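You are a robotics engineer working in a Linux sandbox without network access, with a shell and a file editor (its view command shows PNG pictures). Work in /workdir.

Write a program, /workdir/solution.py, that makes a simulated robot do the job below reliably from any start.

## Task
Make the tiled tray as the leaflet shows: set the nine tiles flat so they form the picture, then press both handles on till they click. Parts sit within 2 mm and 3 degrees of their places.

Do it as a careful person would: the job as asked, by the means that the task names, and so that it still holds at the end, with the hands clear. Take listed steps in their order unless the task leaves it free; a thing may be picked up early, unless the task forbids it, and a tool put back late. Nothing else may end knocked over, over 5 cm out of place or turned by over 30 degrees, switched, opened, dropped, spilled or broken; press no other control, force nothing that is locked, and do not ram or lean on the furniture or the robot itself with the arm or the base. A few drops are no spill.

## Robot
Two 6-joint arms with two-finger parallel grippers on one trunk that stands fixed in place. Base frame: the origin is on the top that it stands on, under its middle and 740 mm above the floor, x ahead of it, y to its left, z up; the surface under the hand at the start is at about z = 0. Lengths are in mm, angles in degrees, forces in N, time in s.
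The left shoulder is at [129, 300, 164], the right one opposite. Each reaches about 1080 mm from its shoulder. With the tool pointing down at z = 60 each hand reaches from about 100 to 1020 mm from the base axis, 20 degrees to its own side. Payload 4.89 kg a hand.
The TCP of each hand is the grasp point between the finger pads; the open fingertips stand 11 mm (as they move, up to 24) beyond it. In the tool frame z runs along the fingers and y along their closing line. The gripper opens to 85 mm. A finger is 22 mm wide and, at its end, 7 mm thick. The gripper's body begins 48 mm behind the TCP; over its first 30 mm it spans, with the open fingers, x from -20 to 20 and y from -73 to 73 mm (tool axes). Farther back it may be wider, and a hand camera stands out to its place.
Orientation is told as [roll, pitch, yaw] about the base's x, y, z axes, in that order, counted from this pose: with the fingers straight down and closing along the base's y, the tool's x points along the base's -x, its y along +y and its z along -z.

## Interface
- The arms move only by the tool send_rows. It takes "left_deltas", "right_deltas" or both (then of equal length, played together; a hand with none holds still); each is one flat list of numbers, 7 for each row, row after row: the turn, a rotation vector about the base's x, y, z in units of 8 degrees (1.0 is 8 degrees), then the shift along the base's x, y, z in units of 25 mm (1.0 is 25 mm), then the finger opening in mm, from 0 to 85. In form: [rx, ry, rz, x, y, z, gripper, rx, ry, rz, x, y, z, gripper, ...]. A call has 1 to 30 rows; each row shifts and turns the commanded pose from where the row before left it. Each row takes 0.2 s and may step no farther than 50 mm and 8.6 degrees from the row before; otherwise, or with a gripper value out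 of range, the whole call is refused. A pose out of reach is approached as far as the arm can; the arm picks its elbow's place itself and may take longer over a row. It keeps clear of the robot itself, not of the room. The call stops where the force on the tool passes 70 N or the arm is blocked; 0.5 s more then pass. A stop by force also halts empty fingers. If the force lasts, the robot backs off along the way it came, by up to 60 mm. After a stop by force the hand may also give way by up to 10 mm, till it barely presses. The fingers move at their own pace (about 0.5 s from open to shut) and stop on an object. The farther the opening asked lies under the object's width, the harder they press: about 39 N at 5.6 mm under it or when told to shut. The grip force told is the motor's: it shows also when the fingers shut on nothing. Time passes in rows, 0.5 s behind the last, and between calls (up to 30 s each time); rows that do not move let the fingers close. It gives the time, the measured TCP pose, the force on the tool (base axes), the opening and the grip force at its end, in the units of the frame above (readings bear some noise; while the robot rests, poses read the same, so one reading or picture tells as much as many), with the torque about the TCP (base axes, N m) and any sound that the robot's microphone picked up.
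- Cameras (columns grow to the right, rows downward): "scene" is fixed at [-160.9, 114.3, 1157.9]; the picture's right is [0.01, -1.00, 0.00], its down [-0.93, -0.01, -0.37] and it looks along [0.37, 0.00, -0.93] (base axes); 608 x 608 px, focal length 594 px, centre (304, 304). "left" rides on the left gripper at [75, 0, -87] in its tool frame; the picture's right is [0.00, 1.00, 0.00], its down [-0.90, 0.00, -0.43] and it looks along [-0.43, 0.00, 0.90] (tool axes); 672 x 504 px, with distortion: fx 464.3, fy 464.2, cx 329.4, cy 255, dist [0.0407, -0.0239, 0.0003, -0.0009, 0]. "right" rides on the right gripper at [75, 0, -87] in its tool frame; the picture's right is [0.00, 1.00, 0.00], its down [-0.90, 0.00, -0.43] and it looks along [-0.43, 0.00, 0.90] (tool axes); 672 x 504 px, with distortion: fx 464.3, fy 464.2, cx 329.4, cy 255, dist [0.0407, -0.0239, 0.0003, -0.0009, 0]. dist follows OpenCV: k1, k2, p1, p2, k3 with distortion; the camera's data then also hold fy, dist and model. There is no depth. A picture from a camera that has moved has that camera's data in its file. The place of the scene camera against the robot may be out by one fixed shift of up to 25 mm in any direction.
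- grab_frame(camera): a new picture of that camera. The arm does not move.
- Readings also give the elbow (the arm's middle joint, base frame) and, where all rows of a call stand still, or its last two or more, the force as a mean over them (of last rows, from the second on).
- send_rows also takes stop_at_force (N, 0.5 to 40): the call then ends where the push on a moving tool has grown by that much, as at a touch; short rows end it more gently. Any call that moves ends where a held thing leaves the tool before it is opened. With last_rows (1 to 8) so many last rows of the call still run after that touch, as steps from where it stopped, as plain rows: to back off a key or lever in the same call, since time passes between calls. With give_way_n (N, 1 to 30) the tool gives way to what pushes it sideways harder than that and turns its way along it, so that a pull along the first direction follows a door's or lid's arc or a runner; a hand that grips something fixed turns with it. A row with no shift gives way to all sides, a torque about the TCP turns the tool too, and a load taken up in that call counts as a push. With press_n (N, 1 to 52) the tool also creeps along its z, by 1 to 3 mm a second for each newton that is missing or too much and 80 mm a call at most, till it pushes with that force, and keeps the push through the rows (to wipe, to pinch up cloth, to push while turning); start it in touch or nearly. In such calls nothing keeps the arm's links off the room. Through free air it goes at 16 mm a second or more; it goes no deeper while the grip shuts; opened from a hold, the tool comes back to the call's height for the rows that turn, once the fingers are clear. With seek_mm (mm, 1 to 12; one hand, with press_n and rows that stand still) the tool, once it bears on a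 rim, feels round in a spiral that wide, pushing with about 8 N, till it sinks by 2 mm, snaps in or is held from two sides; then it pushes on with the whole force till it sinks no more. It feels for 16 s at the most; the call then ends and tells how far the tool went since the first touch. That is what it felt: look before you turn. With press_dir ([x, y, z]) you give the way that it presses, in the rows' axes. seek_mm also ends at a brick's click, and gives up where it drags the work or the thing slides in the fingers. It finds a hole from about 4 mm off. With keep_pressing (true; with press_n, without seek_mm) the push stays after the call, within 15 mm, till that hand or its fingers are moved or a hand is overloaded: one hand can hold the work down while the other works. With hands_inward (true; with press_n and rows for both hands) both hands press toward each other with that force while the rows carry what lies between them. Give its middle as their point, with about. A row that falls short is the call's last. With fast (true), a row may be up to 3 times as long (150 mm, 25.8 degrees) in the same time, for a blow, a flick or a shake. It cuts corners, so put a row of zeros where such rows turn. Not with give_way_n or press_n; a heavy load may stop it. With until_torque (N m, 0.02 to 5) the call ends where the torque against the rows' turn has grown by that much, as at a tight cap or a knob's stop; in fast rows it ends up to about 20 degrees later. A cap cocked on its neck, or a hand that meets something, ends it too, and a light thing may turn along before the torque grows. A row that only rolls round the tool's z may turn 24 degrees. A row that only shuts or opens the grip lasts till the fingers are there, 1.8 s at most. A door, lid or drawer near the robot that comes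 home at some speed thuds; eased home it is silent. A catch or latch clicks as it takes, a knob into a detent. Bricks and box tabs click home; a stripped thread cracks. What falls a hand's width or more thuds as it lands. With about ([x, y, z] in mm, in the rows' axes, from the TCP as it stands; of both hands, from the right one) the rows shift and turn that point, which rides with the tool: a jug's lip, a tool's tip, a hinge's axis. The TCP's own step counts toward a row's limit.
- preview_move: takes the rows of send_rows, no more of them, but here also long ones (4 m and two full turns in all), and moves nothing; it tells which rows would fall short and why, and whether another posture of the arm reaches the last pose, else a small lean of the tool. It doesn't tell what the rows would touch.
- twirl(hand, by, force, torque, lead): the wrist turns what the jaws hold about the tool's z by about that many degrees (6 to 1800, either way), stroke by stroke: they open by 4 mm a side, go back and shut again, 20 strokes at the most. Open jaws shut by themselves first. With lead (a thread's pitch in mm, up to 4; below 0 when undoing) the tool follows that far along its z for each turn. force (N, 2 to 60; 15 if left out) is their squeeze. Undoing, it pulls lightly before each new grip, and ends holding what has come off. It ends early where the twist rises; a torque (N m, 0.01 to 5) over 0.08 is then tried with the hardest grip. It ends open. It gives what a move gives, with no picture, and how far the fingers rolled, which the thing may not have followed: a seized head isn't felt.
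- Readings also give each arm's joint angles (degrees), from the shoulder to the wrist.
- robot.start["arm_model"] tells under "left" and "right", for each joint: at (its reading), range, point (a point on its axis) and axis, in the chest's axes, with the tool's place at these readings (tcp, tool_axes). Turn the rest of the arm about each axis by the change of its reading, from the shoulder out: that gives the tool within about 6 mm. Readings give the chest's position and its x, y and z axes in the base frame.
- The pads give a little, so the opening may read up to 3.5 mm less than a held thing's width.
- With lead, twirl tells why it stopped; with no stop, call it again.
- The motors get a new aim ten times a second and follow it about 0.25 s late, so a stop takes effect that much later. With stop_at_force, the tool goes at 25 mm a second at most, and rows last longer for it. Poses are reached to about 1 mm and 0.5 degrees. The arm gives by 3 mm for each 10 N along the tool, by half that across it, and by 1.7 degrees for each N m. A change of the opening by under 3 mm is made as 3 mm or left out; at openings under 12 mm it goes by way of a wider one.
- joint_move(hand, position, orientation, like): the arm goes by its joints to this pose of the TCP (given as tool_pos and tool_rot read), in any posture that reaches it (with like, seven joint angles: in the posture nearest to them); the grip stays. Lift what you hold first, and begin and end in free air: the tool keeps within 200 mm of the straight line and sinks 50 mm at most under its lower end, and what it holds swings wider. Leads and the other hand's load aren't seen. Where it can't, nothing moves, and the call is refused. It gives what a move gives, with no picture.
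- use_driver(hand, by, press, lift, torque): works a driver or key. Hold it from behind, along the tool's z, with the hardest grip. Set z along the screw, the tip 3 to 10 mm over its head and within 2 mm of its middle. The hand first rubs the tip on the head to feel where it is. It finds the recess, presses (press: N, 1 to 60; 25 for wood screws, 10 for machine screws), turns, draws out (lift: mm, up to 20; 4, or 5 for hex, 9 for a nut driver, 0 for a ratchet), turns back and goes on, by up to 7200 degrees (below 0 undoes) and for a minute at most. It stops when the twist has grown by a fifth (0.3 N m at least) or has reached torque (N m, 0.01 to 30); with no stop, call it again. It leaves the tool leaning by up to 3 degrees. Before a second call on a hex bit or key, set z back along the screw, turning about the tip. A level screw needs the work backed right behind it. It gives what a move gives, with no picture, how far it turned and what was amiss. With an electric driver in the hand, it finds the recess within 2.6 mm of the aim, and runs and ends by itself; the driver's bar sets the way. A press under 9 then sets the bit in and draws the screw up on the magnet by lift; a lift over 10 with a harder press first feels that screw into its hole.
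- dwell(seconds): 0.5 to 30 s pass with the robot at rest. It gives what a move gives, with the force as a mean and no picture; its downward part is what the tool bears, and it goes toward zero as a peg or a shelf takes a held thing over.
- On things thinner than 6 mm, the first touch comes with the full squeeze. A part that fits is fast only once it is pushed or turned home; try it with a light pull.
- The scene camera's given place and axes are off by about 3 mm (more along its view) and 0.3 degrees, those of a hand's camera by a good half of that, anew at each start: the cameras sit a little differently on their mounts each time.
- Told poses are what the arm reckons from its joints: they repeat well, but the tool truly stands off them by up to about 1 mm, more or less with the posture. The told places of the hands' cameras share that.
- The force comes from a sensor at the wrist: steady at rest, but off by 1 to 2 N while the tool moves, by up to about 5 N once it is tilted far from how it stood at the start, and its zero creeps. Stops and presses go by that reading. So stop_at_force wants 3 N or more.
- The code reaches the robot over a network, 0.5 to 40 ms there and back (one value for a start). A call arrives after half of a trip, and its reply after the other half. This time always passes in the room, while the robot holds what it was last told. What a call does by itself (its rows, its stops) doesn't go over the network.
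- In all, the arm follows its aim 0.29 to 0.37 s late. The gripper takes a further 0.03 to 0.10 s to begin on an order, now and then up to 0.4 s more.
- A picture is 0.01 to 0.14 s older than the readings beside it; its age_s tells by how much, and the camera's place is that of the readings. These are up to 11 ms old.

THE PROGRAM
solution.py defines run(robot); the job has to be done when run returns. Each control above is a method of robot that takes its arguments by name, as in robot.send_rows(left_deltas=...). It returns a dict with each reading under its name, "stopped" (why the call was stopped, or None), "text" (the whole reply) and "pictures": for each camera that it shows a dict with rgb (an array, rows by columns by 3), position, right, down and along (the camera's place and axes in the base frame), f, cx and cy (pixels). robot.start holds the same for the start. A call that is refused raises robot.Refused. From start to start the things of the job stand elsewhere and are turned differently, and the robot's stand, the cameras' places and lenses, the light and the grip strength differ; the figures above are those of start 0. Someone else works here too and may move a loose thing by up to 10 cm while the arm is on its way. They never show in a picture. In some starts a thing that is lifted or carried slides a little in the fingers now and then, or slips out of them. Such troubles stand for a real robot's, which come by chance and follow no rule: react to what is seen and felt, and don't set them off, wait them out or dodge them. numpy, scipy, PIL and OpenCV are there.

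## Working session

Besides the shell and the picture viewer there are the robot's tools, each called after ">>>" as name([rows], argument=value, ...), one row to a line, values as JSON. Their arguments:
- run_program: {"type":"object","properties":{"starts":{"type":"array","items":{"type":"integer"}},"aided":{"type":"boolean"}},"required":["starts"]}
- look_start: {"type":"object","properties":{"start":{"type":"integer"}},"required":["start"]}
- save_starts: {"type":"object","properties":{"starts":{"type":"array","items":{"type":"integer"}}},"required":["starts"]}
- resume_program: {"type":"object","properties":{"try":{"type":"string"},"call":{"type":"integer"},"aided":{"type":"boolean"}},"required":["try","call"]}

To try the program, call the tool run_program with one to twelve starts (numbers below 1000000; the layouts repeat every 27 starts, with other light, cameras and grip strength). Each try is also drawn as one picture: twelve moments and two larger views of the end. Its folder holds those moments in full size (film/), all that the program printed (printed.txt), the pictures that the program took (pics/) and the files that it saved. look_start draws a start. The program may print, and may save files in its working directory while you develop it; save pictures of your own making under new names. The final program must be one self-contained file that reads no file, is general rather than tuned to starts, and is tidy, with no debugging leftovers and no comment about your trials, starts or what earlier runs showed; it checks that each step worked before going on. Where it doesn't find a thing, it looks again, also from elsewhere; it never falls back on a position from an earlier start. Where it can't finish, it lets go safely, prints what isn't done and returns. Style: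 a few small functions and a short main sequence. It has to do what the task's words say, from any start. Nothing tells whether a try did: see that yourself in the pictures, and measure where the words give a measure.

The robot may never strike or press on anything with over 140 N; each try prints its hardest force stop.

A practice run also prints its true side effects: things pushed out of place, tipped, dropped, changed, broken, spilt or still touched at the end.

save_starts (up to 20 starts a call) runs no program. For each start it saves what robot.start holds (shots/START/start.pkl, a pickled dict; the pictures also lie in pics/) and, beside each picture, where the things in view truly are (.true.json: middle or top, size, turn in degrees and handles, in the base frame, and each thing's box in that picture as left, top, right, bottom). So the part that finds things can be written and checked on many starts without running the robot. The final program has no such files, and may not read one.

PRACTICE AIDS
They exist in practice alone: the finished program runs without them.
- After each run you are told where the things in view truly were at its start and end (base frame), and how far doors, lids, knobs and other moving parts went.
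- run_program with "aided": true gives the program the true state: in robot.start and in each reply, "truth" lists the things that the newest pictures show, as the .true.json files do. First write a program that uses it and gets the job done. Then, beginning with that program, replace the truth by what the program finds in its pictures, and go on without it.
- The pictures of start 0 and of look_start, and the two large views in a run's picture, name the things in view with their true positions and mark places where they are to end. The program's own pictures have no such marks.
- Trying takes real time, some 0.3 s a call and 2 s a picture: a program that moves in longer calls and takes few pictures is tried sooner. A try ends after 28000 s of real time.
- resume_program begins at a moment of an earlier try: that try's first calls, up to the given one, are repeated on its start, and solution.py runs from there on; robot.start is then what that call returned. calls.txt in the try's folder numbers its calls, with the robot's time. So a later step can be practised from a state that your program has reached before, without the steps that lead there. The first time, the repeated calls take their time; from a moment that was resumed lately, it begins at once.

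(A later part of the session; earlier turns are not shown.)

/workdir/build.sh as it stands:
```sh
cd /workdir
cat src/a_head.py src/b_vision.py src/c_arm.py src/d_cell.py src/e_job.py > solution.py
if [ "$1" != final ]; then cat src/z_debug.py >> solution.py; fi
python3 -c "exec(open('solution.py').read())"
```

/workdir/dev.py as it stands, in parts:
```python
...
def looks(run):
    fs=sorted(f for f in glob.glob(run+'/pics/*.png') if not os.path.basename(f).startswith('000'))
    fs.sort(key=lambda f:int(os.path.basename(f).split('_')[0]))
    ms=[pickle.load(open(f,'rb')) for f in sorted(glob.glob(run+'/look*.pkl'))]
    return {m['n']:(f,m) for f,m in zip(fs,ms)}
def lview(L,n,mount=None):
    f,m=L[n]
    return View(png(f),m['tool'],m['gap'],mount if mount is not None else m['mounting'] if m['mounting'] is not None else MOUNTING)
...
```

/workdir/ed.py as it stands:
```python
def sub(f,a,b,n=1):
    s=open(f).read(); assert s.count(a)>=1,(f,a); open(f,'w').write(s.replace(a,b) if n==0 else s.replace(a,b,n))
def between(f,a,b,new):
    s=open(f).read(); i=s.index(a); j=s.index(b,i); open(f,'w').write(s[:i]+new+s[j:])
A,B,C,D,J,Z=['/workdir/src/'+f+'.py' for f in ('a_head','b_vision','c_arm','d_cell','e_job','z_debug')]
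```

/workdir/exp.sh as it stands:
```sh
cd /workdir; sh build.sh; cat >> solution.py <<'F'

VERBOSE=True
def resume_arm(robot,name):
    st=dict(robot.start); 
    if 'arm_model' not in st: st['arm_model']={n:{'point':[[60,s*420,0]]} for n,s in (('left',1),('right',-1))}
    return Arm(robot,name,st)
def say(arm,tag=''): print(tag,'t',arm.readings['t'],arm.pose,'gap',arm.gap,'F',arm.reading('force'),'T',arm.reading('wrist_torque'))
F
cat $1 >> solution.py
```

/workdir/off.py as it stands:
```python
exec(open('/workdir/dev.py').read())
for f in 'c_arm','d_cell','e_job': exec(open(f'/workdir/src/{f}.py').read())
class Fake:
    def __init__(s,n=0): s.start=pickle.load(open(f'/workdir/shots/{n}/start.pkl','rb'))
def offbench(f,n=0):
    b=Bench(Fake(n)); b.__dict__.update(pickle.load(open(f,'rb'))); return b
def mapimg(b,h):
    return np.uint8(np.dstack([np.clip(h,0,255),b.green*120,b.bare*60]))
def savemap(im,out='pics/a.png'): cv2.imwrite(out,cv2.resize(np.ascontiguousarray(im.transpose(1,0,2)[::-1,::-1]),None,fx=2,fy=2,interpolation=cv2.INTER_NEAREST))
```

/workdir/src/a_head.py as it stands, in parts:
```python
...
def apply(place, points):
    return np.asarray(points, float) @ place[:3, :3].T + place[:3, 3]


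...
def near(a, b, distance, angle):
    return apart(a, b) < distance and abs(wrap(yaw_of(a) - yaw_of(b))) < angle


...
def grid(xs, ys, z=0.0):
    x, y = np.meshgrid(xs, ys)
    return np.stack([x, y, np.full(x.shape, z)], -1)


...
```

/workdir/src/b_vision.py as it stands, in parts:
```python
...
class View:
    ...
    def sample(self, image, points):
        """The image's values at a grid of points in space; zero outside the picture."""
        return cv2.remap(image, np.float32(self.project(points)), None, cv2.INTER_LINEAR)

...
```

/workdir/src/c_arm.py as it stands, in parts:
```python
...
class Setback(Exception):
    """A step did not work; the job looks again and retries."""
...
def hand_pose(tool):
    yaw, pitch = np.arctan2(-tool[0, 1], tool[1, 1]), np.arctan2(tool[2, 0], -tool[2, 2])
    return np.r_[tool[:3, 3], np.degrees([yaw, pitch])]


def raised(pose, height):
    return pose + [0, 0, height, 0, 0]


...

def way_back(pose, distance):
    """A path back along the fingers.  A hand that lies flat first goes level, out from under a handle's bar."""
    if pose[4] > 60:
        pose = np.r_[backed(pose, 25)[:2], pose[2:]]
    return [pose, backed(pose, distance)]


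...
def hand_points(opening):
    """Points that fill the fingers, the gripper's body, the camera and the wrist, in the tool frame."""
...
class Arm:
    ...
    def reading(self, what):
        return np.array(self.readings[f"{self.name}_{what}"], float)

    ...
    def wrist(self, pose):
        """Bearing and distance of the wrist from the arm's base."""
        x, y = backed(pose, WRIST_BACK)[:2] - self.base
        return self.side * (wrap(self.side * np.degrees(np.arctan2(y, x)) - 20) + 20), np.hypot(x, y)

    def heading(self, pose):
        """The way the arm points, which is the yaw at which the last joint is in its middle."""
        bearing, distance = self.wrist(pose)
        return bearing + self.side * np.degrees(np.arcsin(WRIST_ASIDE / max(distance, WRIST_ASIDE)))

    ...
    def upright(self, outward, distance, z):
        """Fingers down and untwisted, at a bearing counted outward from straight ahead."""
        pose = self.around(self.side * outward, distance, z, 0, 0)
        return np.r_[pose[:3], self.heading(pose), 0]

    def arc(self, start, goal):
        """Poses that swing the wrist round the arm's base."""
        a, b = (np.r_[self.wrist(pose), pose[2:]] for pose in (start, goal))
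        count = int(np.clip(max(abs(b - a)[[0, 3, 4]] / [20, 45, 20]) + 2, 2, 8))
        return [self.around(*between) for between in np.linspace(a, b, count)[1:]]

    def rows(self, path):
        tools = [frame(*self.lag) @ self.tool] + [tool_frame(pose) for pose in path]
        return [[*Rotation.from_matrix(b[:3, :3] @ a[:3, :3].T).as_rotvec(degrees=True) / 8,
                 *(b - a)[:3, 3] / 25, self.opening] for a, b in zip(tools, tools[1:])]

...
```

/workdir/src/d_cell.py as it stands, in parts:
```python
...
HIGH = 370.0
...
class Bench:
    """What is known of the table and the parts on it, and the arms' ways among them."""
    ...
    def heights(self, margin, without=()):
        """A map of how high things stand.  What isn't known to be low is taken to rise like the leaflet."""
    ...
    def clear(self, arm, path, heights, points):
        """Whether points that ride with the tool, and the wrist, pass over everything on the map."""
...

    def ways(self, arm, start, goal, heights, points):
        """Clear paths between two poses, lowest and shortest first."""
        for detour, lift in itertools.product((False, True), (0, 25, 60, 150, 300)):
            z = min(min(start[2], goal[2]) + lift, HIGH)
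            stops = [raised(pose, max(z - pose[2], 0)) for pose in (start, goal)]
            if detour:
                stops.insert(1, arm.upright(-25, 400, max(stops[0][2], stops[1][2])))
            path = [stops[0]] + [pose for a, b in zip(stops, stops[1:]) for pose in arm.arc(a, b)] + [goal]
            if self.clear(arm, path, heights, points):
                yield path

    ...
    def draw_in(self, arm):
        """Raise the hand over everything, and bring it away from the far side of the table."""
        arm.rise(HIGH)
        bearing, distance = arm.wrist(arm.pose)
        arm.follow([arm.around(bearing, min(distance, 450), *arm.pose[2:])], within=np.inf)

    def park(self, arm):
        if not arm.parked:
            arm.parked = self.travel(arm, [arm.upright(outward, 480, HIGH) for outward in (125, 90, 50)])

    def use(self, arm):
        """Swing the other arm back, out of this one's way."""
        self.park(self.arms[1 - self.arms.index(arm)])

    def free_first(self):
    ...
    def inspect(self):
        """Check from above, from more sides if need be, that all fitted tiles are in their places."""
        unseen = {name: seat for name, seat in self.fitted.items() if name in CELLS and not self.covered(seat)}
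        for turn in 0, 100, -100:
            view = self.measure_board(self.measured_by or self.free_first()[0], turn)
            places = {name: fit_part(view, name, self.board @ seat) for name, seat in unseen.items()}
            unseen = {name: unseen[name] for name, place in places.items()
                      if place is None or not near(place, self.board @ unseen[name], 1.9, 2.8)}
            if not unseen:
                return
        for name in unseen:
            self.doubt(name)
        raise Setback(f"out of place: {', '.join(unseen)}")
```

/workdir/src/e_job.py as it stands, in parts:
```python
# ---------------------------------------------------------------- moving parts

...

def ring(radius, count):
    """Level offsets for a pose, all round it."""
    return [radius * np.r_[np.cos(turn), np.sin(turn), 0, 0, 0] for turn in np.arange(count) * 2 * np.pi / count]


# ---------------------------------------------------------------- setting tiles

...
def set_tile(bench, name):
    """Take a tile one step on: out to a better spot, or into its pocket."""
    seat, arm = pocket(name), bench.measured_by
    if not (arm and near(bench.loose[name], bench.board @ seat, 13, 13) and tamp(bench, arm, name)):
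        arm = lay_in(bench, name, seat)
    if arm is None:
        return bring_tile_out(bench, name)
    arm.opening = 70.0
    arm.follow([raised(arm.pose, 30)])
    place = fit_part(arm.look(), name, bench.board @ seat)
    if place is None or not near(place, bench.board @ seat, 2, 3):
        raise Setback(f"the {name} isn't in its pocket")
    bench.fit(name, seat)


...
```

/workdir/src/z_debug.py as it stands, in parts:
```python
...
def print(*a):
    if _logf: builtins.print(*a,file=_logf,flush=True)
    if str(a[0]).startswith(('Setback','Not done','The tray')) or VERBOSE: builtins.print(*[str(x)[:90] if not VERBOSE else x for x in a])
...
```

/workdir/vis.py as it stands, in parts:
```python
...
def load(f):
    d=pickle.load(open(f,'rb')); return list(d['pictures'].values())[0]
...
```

View /workdir/runs/038_start120/film.png

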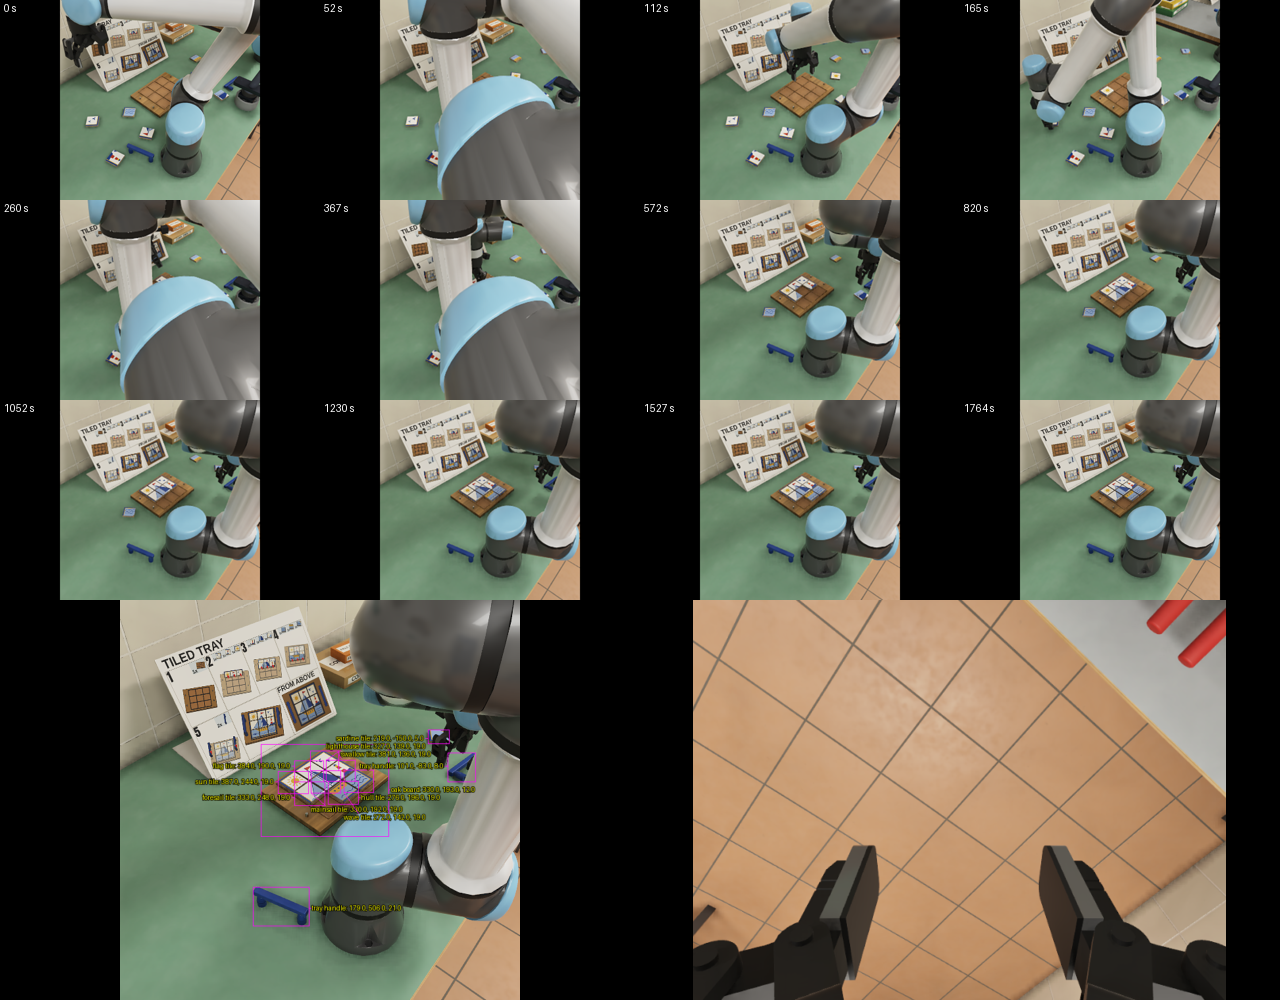

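```bash
cd /workdir && d=runs/038_start120; ls $d | grep -vE "^(look|bench|map)" ; sed -n 1,3p $d/calls.txt | cut -c1-250; awk '{print}' $d/calls.txt | grep -nE "" | sed -n 1p >/dev/null; grep -E " (49[0-9]|5[0-9][0-9])\.[0-9]+ s" $d/calls.txt | cut -c1-160 | awk '{k=$0; sub(/^[0-9]+/,"",k); if (k!=p) print; p=k}' | head -70
```

```text
calls.txt
film
film.png
log.txt
pics
printed.txt
solution.py
1 1.5 s send_rows
2 3.1 s send_rows
3 4.4 s send_rows
463 490.7 s send_rows
464 491.7 s send_rows
465 491.8 s grab_frame
466 492.1 s preview_move
467 492.2 s preview_move
469 497.1 s send_rows
470 497.1 s grab_frame
471 498.8 s send_rows
472 499.9 s send_rows
473 502.8 s send_rows
474 503.9 s send_rows
475 506.0 s send_rows
476 507.4 s send_rows
477 508.9 s send_rows
478 513.7 s send_rows
479 515.1 s send_rows
480 517.0 s send_rows
481 518.0 s send_rows
482 518.3 s preview_move
483 518.4 s preview_move
484 518.5 s preview_move
486 518.6 s preview_move
487 518.7 s preview_move
488 518.8 s preview_move
489 518.9 s preview_move
490 519.3 s preview_move
491 519.4 s preview_move
492 519.5 s preview_move
493 519.6 s preview_move
494 519.7 s preview_move
495 519.8 s preview_move
497 519.9 s preview_move
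498 522.2 s preview_move
499 522.3 s preview_move
500 522.4 s preview_move
501 522.5 s preview_move
503 522.6 s preview_move
504 522.7 s preview_move
505 522.8 s preview_move
506 522.9 s preview_move
507 523.0 s preview_move
508 523.1 s preview_move
509 523.2 s preview_move
511 523.3 s preview_move
512 523.4 s preview_move
513 523.5 s preview_move
514 524.1 s preview_move
515 529.0 s send_rows
516 529.0 s grab_frame
517 530.9 s preview_move
518 534.0 s send_rows
519 534.0 s grab_frame
520 536.6 s preview_move
521 539.5 s send_rows
522 539.5 s grab_frame
523 541.9 s preview_move
524 544.8 s send_rows
525 544.8 s grab_frame
526 545.7 s preview_move
527 553.2 s send_rows
528 557.6 s send_rows
529 559.0 s preview_move
530 559.1 s preview_move
531 559.2 s preview_move
532 559.3 s preview_move
533 559.4 s preview_move
535 560.2 s preview_move
536 560.3 s preview_move
537 560.4 s preview_move
538 560.5 s preview_move
```

```bash
cd /workdir && cat > /tmp/t.py <<'EOF'
exec(open('/workdir/off.py').read())
L=looks('runs/038_start120')
for n in list(range(21,35))+list(range(43,60)):
    f,m=L[n]; print(n,os.path.basename(f),m['arm'],hand_pose(m['tool']),m['gap'])
EOF
python3 /tmp/t.py
```

```text
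21 135_left.png left [367.6 165.3 188.9 -20.   25.6] 85.3
22 139_left.png left [359.3 182.7 199.1 -18.   25.6] 85.3
23 149_left.png left [380.9 136.1  90.4 -47.9   0.1] 69.9
24 170_right.png right [345.7 216.  204.1  54.8  25. ] 85.3
25 173_right.png right [305.1 207.3 193.9 149.7  25.2] 85.3
26 176_right.png right [ 344.   197.   116.  -165.3   -0.1] 85.3
27 179_right.png right [325.9  187.4  118.1   54.66   5.  ] 85.3
28 183_right.png right [327.  208.1 116.4 -85.2   0.1] 85.3
29 186_right.png right [351.1  174.6  193.3  -40.44  24.9 ] 85.3
30 189_right.png right [347.2  217.5  198.8   54.51  25.3 ] 85.3
31 192_right.png right [227.6 410.7  76.6 116.4   0.2] 64.0
32 230_right.png right [212.2 414.  183.3 123.1   0. ] 85.3
33 233_right.png right [348.3  217.2  200.6   55.03  25.2 ] 85.3
34 319_right.png right [243.8 382.5  71.6 115.5 -29.7] 64.0
43 484_left.png left [340.1 510.2  76.4  44.7  -0.1] 64.0
44 493_left.png left [327.  139.   60.7 177.6  -0.1] 50.0
45 504_left.png left [ 325.6  138.    87.4 -137.4    0. ] 69.9
46 509_left.png left [111.3  30.4  76.5 -13.7   0.1] 64.0
47 556_right.png right [ 354.7 -604.   349.4  -54.8   25.5] 85.3
48 559_right.png right [ 418.7  -336.4   349.4    -8.17   25.5 ] 85.3
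49 562_right.png right [453.7  -36.7  349.2   30.08  25.7 ] 85.3
50 566_right.png right [345.9  217.   198.7   54.74  25.3 ] 85.3
51 613_right.png right [149.6   17.6   79.8  -13.35  35.08] 64.0
52 643_right.png right [144.3  -25.7  183.9   11.51  26.02] 82.1
53 646_right.png right [161.7  -45.4  194.5  166.73  -2.4 ] 85.3
54 653_right.png right [ 354.7  -604.5   349.3   -54.83   25.5 ] 85.3
55 656_right.png right [ 418.1  -336.4   349.7    -8.26   25.5 ] 85.3
56 659_right.png right [453.8  -36.6  349.5   30.26  25.5 ] 85.3
57 662_right.png right [191.5  -97.9  349.1   45.01  25.2 ] 85.3
58 665_right.png right [347.4  217.2  198.5   55.09  25.8 ] 85.3
59 716_right.png right [161.5   18.4   63.1  -13.32  45.1 ] 64.0
```

```bash
cd /workdir && cat > /tmp/x.py <<'EOF'
def run(robot):
    arm=resume_arm(robot,'left'); r=resume_arm(robot,'right'); say(arm); print(arm.reading('joint angles'), arm.reading('elbow'), arm.wrist(arm.pose), arm.heading(arm.pose)); say(r); print(r.reading('joint angles'))
    def pv(path):
        rep=robot.preview_move(left_deltas=np.ravel(arm.rows(path)).tolist()); print([np.round(p).tolist() for p in path],'\n  ->',rep['text'][:600])
    p=arm.pose
    pv([raised(p,30)])
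    pv([raised(p,30),raised(p,100),raised(p,260)])
    g=arm.upright(90,480,HIGH)
    pv([raised(p,260)]+arm.arc(raised(p,260),g))
    pv([p]+arm.arc(p,g))
    pv([p+[100,50,0,0,0]])
EOF
sh exp.sh /tmp/x.py
```

```text
(no output)
```

>>> resume_program(try="038_start120", call=481)

```text
start 120: the program ran to its end; ended at 518 s after 5 calls; force stops 0; side effects: none; picture: runs/039_start120/film.png
truly, at the start (base frame, mm): oak board middle [329.0, 193.0, 12.0], turned -93.0 degrees; flag tile middle [228.0, 418.0, 5.0], turned 26.0 degrees; swallow tile middle [444.0, 517.0, 5.0], turned 133.0 degrees; mainsail tile middle [108.0, 29.0, 5.0], turned 167.0 degrees; lighthouse tile middle [242.0, 574.0, 5.0], turned 102.0 degrees; hull tile middle [367.0, -148.0, 5.0], turned 81.0 degrees; wave tile middle [364.0, 382.0, 5.0], turned 36.0 degrees; tray handle middle [179.0, 506.0, 21.0], turned -76.0 degrees; tray handle middle [101.0, -83.0, 8.0], turned -8.0 degrees; felt pad box middle [642.0, -311.0, 55.0], turned -100.0 degrees; cork sheet box middle [642.0, -303.0, 20.0], turned -94.0 degrees; grout box middle [692.0, 657.0, 85.0], turned -86.0 degrees
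truly, at the end (base frame, mm): oak board middle [330.0, 193.0, 12.0], turned -93.0 degrees; sun tile middle [387.0, 244.0, 19.0], turned -93.0 degrees; flag tile middle [384.0, 190.0, 19.0], turned -93.0 degrees; swallow tile middle [381.0, 136.0, 19.0], turned -93.0 degrees; foresail tile middle [333.0, 248.0, 19.0], turned -93.0 degrees; mainsail tile middle [108.0, 29.0, 5.0], turned 167.0 degrees; lighthouse tile middle [327.0, 139.0, 19.0], turned -93.0 degrees; hull tile middle [367.0, -148.0, 5.0], turned 81.0 degrees; wave tile middle [364.0, 382.0, 5.0], turned 36.0 degrees; tray handle middle [179.0, 506.0, 21.0], turned -76.0 degrees; tray handle middle [101.0, -83.0, 8.0], turned -8.0 degrees
 t 518.0 [109.3  29.2 110.6 -12.9  -0.1] gap 58.1 F [-0.2  0.1 -1.5] T [-0.03 -0.02  0.  ]
[ 63.   -5.9   0.  132.6 126.6  90.1  50.1] [ 34.  455.9 587.1] (np.float64(-82.88579665797218), np.float64(393.9385345972062)) -62.999503964590374
 t 518.0 [-214.8 -812.3  370.6 -141.2    0.4] gap 69.9 F [-0.8 -0.5 -1.9] T [ 0.05 -0.1  -0.02]
[-141.4   -4.     0.    90.3   85.9   89.7   -0.3]
[[109.0, 29.0, 141.0, -13.0, -0.0]] 
  -> every row is in reach
[[109.0, 29.0, 141.0, -13.0, -0.0], [109.0, 29.0, 211.0, -13.0, -0.0], [109.0, 29.0, 371.0, -13.0, -0.0]] 
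  -> every row is in reach
[[109.0, 29.0, 371.0, -13.0, -0.0], [275.0, 75.0, 371.0, 4.0, -0.0], [409.0, 189.0, 370.0, 21.0, -0.0], [486.0, 354.0, 370.0, 38.0, -0.0], [486.0, 542.0, 370.0, 55.0, -0.0], [406.0, 717.0, 370.0, 72.0, -0.0], [256.0, 845.0, 370.0, 89.0, -0.0], [60.0, 900.0, 370.0, 106.0, 0.0]] 
  -> every row is in reach
[[109.0, 29.0, 111.0, -13.0, -0.0], [275.0, 75.0, 148.0, 4.0, -0.0], [409.0, 189.0, 185.0, 21.0, -0.0], [486.0, 354.0, 222.0, 38.0, -0.0], [486.0, 542.0, 259.0, 55.0, -0.0], [406.0, 717.0, 296.0, 72.0, -0.0], [256.0, 845.0, 333.0, 89.0, -0.0], [60.0, 900.0, 370.0, 106.0, 0.0]] 
  -> every row is in reach
[[209.0, 79.0, 111.0, -13.0, -0.0]] 
  -> every row is in reach
```

```bash
cd /workdir && cat > /tmp/x.py <<'EOF'
def run(robot):
    robot.start['arm_model']={n:{'point':[[60,s*420,0]]} for n,s in (('left',1),('right',-1))}
    b=Bench(robot); b.__dict__.update(pickle.load(open('/workdir/runs/038_start120/bench045.pkl','rb')))
    arm=b.arms[1]; arm.opening=58.
    k=[0]
    def cf(path):
        try: t=robot.preview_move(left_deltas=np.ravel(arm.rows(path)).tolist())['text']
        except robot.Refused as e: t='REFUSED '+str(e)
        k[0]+=1
        if k[0]<5 or k[0]%6==0: print([np.round(p).astype(int).tolist() for p in path],'\n  ->',t[:400])
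        return False
    arm.can_follow=cf
    b.park(arm); print(k)
EOF
sh exp.sh /tmp/x.py
```

```text
(no output)
```

>>> resume_program(try="038_start120", call=481)

```text
start 120: the program ran to its end; ended at 518 s after 0 calls; force stops 0; side effects: none; picture: runs/040_start120/film.png
truly, at the start (base frame, mm): oak board middle [329.0, 193.0, 12.0], turned -93.0 degrees; flag tile middle [228.0, 418.0, 5.0], turned 26.0 degrees; swallow tile middle [444.0, 517.0, 5.0], turned 133.0 degrees; mainsail tile middle [108.0, 29.0, 5.0], turned 167.0 degrees; lighthouse tile middle [242.0, 574.0, 5.0], turned 102.0 degrees; hull tile middle [367.0, -148.0, 5.0], turned 81.0 degrees; wave tile middle [364.0, 382.0, 5.0], turned 36.0 degrees; tray handle middle [179.0, 506.0, 21.0], turned -76.0 degrees; tray handle middle [101.0, -83.0, 8.0], turned -8.0 degrees; felt pad box middle [642.0, -311.0, 55.0], turned -100.0 degrees; cork sheet box middle [642.0, -303.0, 20.0], turned -94.0 degrees; grout box middle [692.0, 657.0, 85.0], turned -86.0 degrees
truly, at the end (base frame, mm): oak board middle [330.0, 193.0, 12.0], turned -93.0 degrees; sun tile middle [387.0, 244.0, 19.0], turned -93.0 degrees; flag tile middle [384.0, 190.0, 19.0], turned -93.0 degrees; swallow tile middle [381.0, 136.0, 19.0], turned -93.0 degrees; foresail tile middle [333.0, 248.0, 19.0], turned -93.0 degrees; mainsail tile middle [108.0, 29.0, 5.0], turned 167.0 degrees; lighthouse tile middle [327.0, 139.0, 19.0], turned -93.0 degrees; hull tile middle [367.0, -148.0, 5.0], turned 81.0 degrees; wave tile middle [364.0, 382.0, 5.0], turned 36.0 degrees; tray handle middle [179.0, 506.0, 21.0], turned -76.0 degrees; tray handle middle [101.0, -83.0, 8.0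], turned -8.0 degrees
[0]
```

```bash
cd /workdir && for s in 111 116 112; do echo == $s; grep -B5 -A1 -E "Setback: (the fingers|no arm)" runs/038_start$s/log.txt | cut -c1-190; done; echo == 120;  grep -B9 -A2 -E "Setback: the swallow" runs/038_start120/log.txt | cut -c1-150; grep -E "^   swallow" runs/038_start120/log.txt; for s in 113 117; do echo == $s; grep -vE "^   (sun|flag|swallow|foresail|mainsail|lighthouse|hull|wave|first|second)|handles look|board by|fit (sun|flag|swallow|foresail|mainsail|lighthouse)" runs/038_start$s/log.txt | awk '/plan sardine/{f=1} /plan wave/{f=0} f' | cut -c1-170; done
```

```text
== 111
  FEEL tamp True [ 0.58  0.43  2.74 -0.14  0.3 ] [-0.3  0.6  1. ]
    fit mainsail look 40 [-0.25  0.53  0.    0.45  0.    0.  ] 0.98
plan sardine: left pick [ 130.03 -302.16   21.5  -105.43    0.  ] put [292.03 -67.37  35.5  -91.66   0.  ] previews 58 looks 40 t 374.2 cpu 52
    fit sardine look 41 [2.59 1.84 0.   0.69 0.   0.  ] 0.96
  FEEL pick_up True [ 0.49  0.55 12.4   0.15  0.  ] [0.4 0.1 0.8]
Setback: the fingers didn't come down beside the sardine
survey: looks 42 board [ 344.92 -123.43    0.    -91.66    0.      0.  ] missing []
== 116
  FEEL tamp True [-0.23  0.28  3.04 -0.07  0.  ] [-0.2  0.6 -0.2]
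    fit mainsail look 40 [ 0.59 -0.15  0.   -0.1   0.    0.  ] 0.98
plan sardine: left pick [ 328.31 -379.01   21.5  -138.95    0.  ] put [ 266.11  -70.29   35.5  -177.73    0.  ] previews 61 looks 40 t 389.8 cpu 53
    fit sardine look 41 [0.44 3.74 0.   0.79 0.   0.  ] 0.96
  FEEL pick_up True [ 0.58 -0.31 12.6  -0.03  0.1 ] [0.  0.1 1.1]
Setback: the fingers didn't come down beside the sardine
survey: looks 42 board [ 322.73 -122.58    0.    -87.73    0.      0.  ] missing []
== 112
    fit mainsail look 50 [0.48 0.19 0.   0.05 0.   0.  ] 0.96
    fit sardine look 50 [ 0.34 -0.46  0.    0.19  0.    0.  ] 0.96
    fit wave look 50 [0.37 0.1  0.   0.13 0.   0.  ] 0.97
    fit hull look 50 [ 0.16 -0.39  0.   -0.11  0.    0.  ] 0.96
plan first handle: none previews 104 looks 50 t 481.5 cpu 102
Setback: no arm can take the first handle
    handles look 51 [(array([ 294.4 , -496.61,    9.91, -142.13,    0.  ,   94.  ]), 0.95)]
== 120
  picked swallow gap 50.0 dz [0.   0.16 0.4 ]
  INHAND [ 0.41 -0.3  -0.    0.16 -0.   -0.  ]
  aim board [0.45 0.   0.16] held [  -0.41    0.46   11.9    89.84    0.   -180.  ]
  FEEL lay_in True [ 1.76  0.26  7.9  -0.04  0.4 ] [1.2 0.5 0.5]
  FEEL tamp True [ 0.85 -0.15  6.84 -0.01 -0.2 ] [0.5 0.5 0. ]
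  PRESS {'press_n': 5} [ 382.7  134.6   50.6 -137.9   -0.2]
  FEEL tamp True [-0.25 -0.25  6.84  0.39  0.4 ] [ 0.9  0.3 -0.3]
  PRESS {'press_n': 5} [ 382.3  133.9   49.8 -137.8    0. ]
  FEEL tamp True [ 0.25 -0.05  7.04  0.29  0.1 ] [ 0.5  0.2 -0.5]
Setback: the swallow doesn't lie flat
survey: looks 21 board [330.57 191.95   0.   -92.69   0.     0.  ] missing []
   hull [ 367.77 -146.93   10.     81.33    0.      0.  ]
   swallow [446.28 517.12  10.   133.6    0.     0.  ]
   swallow [384.19 135.71  25.74 -92.81  -1.38   3.21]
== 113
plan sardine: right pick [ 445.82 -279.38   21.5   -28.46    0.  ] put [247.1  -61.41  35.5    0.03   0.  ] previews 134 looks 34 t 353.0 cpu 55
    fit sardine look 35 [ 0.24  0.58  0.   -0.01  0.    0.  ] 0.97
  FEEL pick_up True [-0.61  0.37  3.   -0.33  0.  ] [0.3 0.6 1.5]
  picked sardine gap 50.0 dz [-0.   -0.11  0.2 ]
   !! t 370.4 right [ 360.4 -149.    56.3  -13.7   -0.3] gap 42.4 ['stopped in row 6 (right hand): the held thing left the tool; the commanded pose is now the measured on
Setback: the right arm fell short: stopped in row 6 (right hand): the held thing left the tool; the commanded pose is now the measured one
survey: looks 37 board [ 301.64 -115.88    0.    -89.97    0.      0.  ] missing []
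   sardine [ 413.37 -205.25    9.27 -104.36   -3.49  -12.2 ]
plan sardine: none previews 139 looks 38 t 386.9 cpu 58
plan sardine: none previews 139 looks 38 t 386.9 cpu 58
Setback: no arm can take the sardine
survey: looks 39 board [ 301.8  -115.65    0.    -89.77    0.      0.  ] missing []
   sardine [ 408.61 -202.01   20.46 -104.62   -6.69  -20.13]
plan sardine: right pick [ 423.38 -205.43   24.02  -14.62   20.13] put [260.35 -61.24  32.59   0.21   0.  ] previews 143 looks 40 t 392.9 cpu 62
    fit sardine look 41 [-0.14 -0.05  0.    0.18 -0.07  0.02] 0.97
  FEEL pick_up False [-0.29 -0.06 -0.72 -0.25 -0.13] [-0.2  0.9  0.6]
  picked sardine gap 50.4 dz [-0.   -0.3   0.19]
  INHAND [ 1.37 -2.8  -4.5   2.28 -0.   -0.  ]
  aim board [ 0.24 -0.   -0.03] held [ -0.75  15.54  13.28 -92.28   0.   180.  ]
  FEEL lay_in True [ 0.18 -0.6  16.22  0.2  -0.3 ] [0.8 0.3 1.2]
Setback: the sardine doesn't go into its pocket
  FEEL put_back True [ 0.1   0.4  42.5   0.03  0.2 ] [ 0.3  0.6 -0.5]
survey: looks 43 board [ 302.05 -115.83    0.    -89.82    0.      0.  ] missing []
   sardine [ 407.81 -201.24   21.27  -99.9    -4.83  -22.14]
plan sardine: right pick [ 423.22 -203.6    25.06   -9.9    22.14] put [260.44 -61.08  33.39   0.22   0.  ] previews 150 looks 44 t 424.8 cpu 65
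    fit sardine look 45 [ 0.17 -0.05 -0.04 -0.02  0.01 -0.  ] 0.98
  FEEL pick_up False [-0.33  0.37  0.04  0.14 -0.04] [0.2 0.2 0.4]
  picked sardine gap 50.8 dz [0.   0.02 0.43]
  INHAND [-0.19  0.18 -0.    0.44  0.    0.  ]
  aim board [ 0.5  0.  -0. ] held [   0.29   12.83    9.82  -90.44    0.   -180.  ]
  FEEL lay_in True [-0.08 -0.33  9.18 -0.28  0.  ] [-0.1  0.8  0.4]
  FEEL tamp True [-0.34  0.53  3.04  0.19 -0.1 ] [0.3 0.7 0.7]
    fit sardine look 47 [ 0.21  0.21  0.   -0.64  0.    0.  ] 0.97
== 117
plan sardine: right pick [ 351.56 -399.09   21.5   -48.61    0.  ] put [254.38 131.71  35.5    0.58   0.  ] previews 68 looks 46 t 399.4 cpu 53
    fit sardine look 47 [0.12 0.67 0.   0.87 0.   0.  ] 0.97
  FEEL pick_up True [ 0.29  0.27  3.   -0.16 -0.1 ] [-0.4  0.   0.3]
  picked sardine gap 49.9 dz [-0.   -0.17  0.5 ]
  INHAND [-0.02  0.32 -0.    0.61  0.   -0.  ]
  aim board [-0.56  0.   -0.07] held [   0.01   -0.48   12.    -90.61    0.   -180.  ]
  FEEL lay_in True [ 0.74  0.48  8.2   0.19 -0.1 ] [-0.3 -0.1  0.5]
  FEEL tamp True [-0.14 -0.73  6.94 -0.12  0.2 ] [ 0.  -0.6  0.6]
  PRESS {'press_n': 5} [254.8 131.3  47.1 -44.6   0. ]
  FEEL tamp True [ 0.26  0.67  3.24 -0.12  0.1 ] [-0.1 -0.7 -0.3]
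    fit sardine look 49 [0.04 2.31 0.   0.35 0.   0.  ] 0.97
Setback: the sardine isn't in its pocket
survey: looks 50 board [309.43  78.32   0.   -89.48   0.     0.  ] missing []
   sardine [257.79 133.34  22.69 -89.54  -2.58   1.2 ]
  FEEL tamp True [-0.09  0.26  3.44  0.04  0.  ] [ 0.4 -0.2  0.6]
    fit sardine look 52 [-1.23  1.85  0.    0.41  0.    0.  ] 0.96
Setback: the sardine isn't in its pocket
survey: looks 53 board [310.3  77.9   0.  -89.5   0.    0. ] missing []
   sardine [258.12 133.11  22.25 -89.44  -2.93   2.07]
  FEEL tamp True [-0.42 -0.01  3.44 -0.36  0.  ] [-0.1  0.4  0.2]
    fit sardine look 55 [-1.27  1.54  0.    0.32  0.    0.  ] 0.97
```

```bash
cd /workdir && for s in 111 116; do grep -E "^   sardine|fit sardine|plan sardine" runs/038_start$s/log.txt | head -6 | cut -c1-130; done; cat > /tmp/t.py <<'EOF'
exec(open('/workdir/off.py').read())
L=looks('runs/038_start110')
b=offbench(sorted(glob.glob('runs/038_start110/bench*.pkl'))[2])
ims=[]
for n in (11,12):
    v=lview(L,n,L[20][1]['mounting'] if L[20][1]['arm']==L[n][1]['arm'] else None)
    print(L[n][1]['arm'],L[20][1]['arm'],hand_pose(v.tool))
    pts=apply(b.board,grid(np.arange(-90,90,.25),np.arange(-45,45,.25),18))
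    ims.append(v.sample(v.rgb,pts))
cv2.imwrite('pics/a.png',np.clip(np.vstack(ims)[...,::-1]*1.4,0,255))
EOF
python3 /tmp/t.py
```

```text
   sardine [ 130.03 -302.16   10.   -105.43    0.      0.  ]
plan sardine: left pick [ 130.03 -302.16   21.5  -105.43    0.  ] put [292.03 -67.37  35.5  -91.66   0.  ] previews 58 looks 40 t 
    fit sardine look 41 [2.59 1.84 0.   0.69 0.   0.  ] 0.96
   sardine [  83.42 -279.4    10.   -105.56    0.      0.  ]
plan sardine: left pick [  83.42 -279.4    21.5  -105.56    0.  ] put [291.33 -68.12  35.5  -91.02   0.  ] previews 67 looks 43 t 
    fit sardine look 44 [ 0.16 -0.09  0.    0.14  0.    0.  ] 0.97
   sardine [ 328.31 -379.01   10.    -48.95    0.      0.  ]
plan sardine: left pick [ 328.31 -379.01   21.5  -138.95    0.  ] put [ 266.11  -70.29   35.5  -177.73    0.  ] previews 61 looks 
    fit sardine look 41 [0.44 3.74 0.   0.79 0.   0.  ] 0.96
   sardine [ 358.36 -427.01   10.    -50.84    0.      0.  ]
plan sardine: right pick [ 358.36 -427.01   21.5    39.16    0.  ] put [266.26 -70.16  35.5    2.23   0.  ] previews 67 looks 43 t
    fit sardine look 45 [-0.23 -0.79  0.   -0.07  0.    0.  ] 0.98
left left [ 168.4 -210.3  116.2   72.8   -0.1]
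left left [ 170.2  -189.9   118.    -67.41    5.  ][ WARN:0@0.673] global loadsave.cpp:1063 imwrite_ Unsupported depth image for selected encoder is fallbacked to CV_8U.
```

View /workdir/pics/a.png

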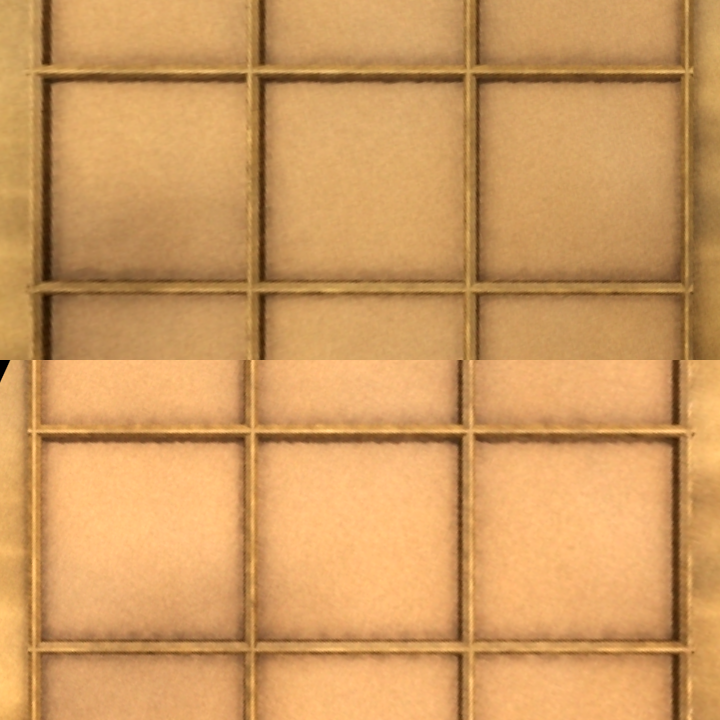

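```bash
cd /workdir && cat > /tmp/e.py <<'EOF'
exec(open('/workdir/ed.py').read())
between(J,'def ring(','# ------','')
sub(C,'def way_back(','''def ring(radius, count):
    """Level offsets for a pose, all round it."""
    return [radius * np.r_[np.cos(turn), np.sin(turn), 0, 0, 0] for turn in np.arange(count) * 2 * np.pi / count]


def way_back(''')
sub(D,'    def ways(self','''    def eased(self, arm, pose, heights, points):
        """The pose itself or, if it is too near to something, one just beside it."""
        poses = [pose + offset for offset in (0, *ring(6, 8), *ring(12, 8))]
        return next((some for some in poses if self.clear(arm, [some], heights, points)), pose)

    def ways(self''')
sub(D,'''            if detour:
''','''            stops[0] = self.eased(arm, stops[0], heights, points)
            if detour:
''')
sub(D,'''        self.park(self.arms[1 - self.arms.index(arm)])
''','''        other = self.arms[1 - self.arms.index(arm)]
        self.park(other)
        if not other.parked:
            self.draw_in(other)
            raise Setback(f"the {other.name} arm is in the way")
''')
sub(D,'unseen[name], 1.9, 2.8)','unseen[name], 2.6, 3)')
sub(J,'near(place, bench.board @ seat, 2, 3)','near(place, bench.board @ seat, 3, 3.5)')
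EOF
python3 /tmp/e.py && grep -n -B3 -A3 "setting tiles" src/e_job.py; cat > /tmp/t.py <<'EOF'
exec(open('/workdir/off.py').read())
b=offbench('runs/038_start120/bench045.pkl'); arm=b.arms[1]
h,pts=b.heights(5),hand_points(58)
p=np.array([109.3,29.2,110.6,-12.9,-.1])
print(b.clear(arm,[p],h,pts), b.eased(arm,p,h,pts), len(list(b.ways(arm,p,arm.upright(125,480,HIGH),h,pts))))
EOF
python3 /tmp/t.py; sh build.sh
```

```text
197-    return arm.wound(hand_pose(bench.board @ seat @ arm.load.held), arm.pose[3])
198-
199-
200:# ---------------------------------------------------------------- setting tiles
201-
202-def tile_grips(name, place, leans, crowded=()):
203-    """Grips across a tile, best deep, central and upright, and not on the quarters that are crowded."""
False [115.3  29.2 110.6 -12.9  -0.1] 9
```

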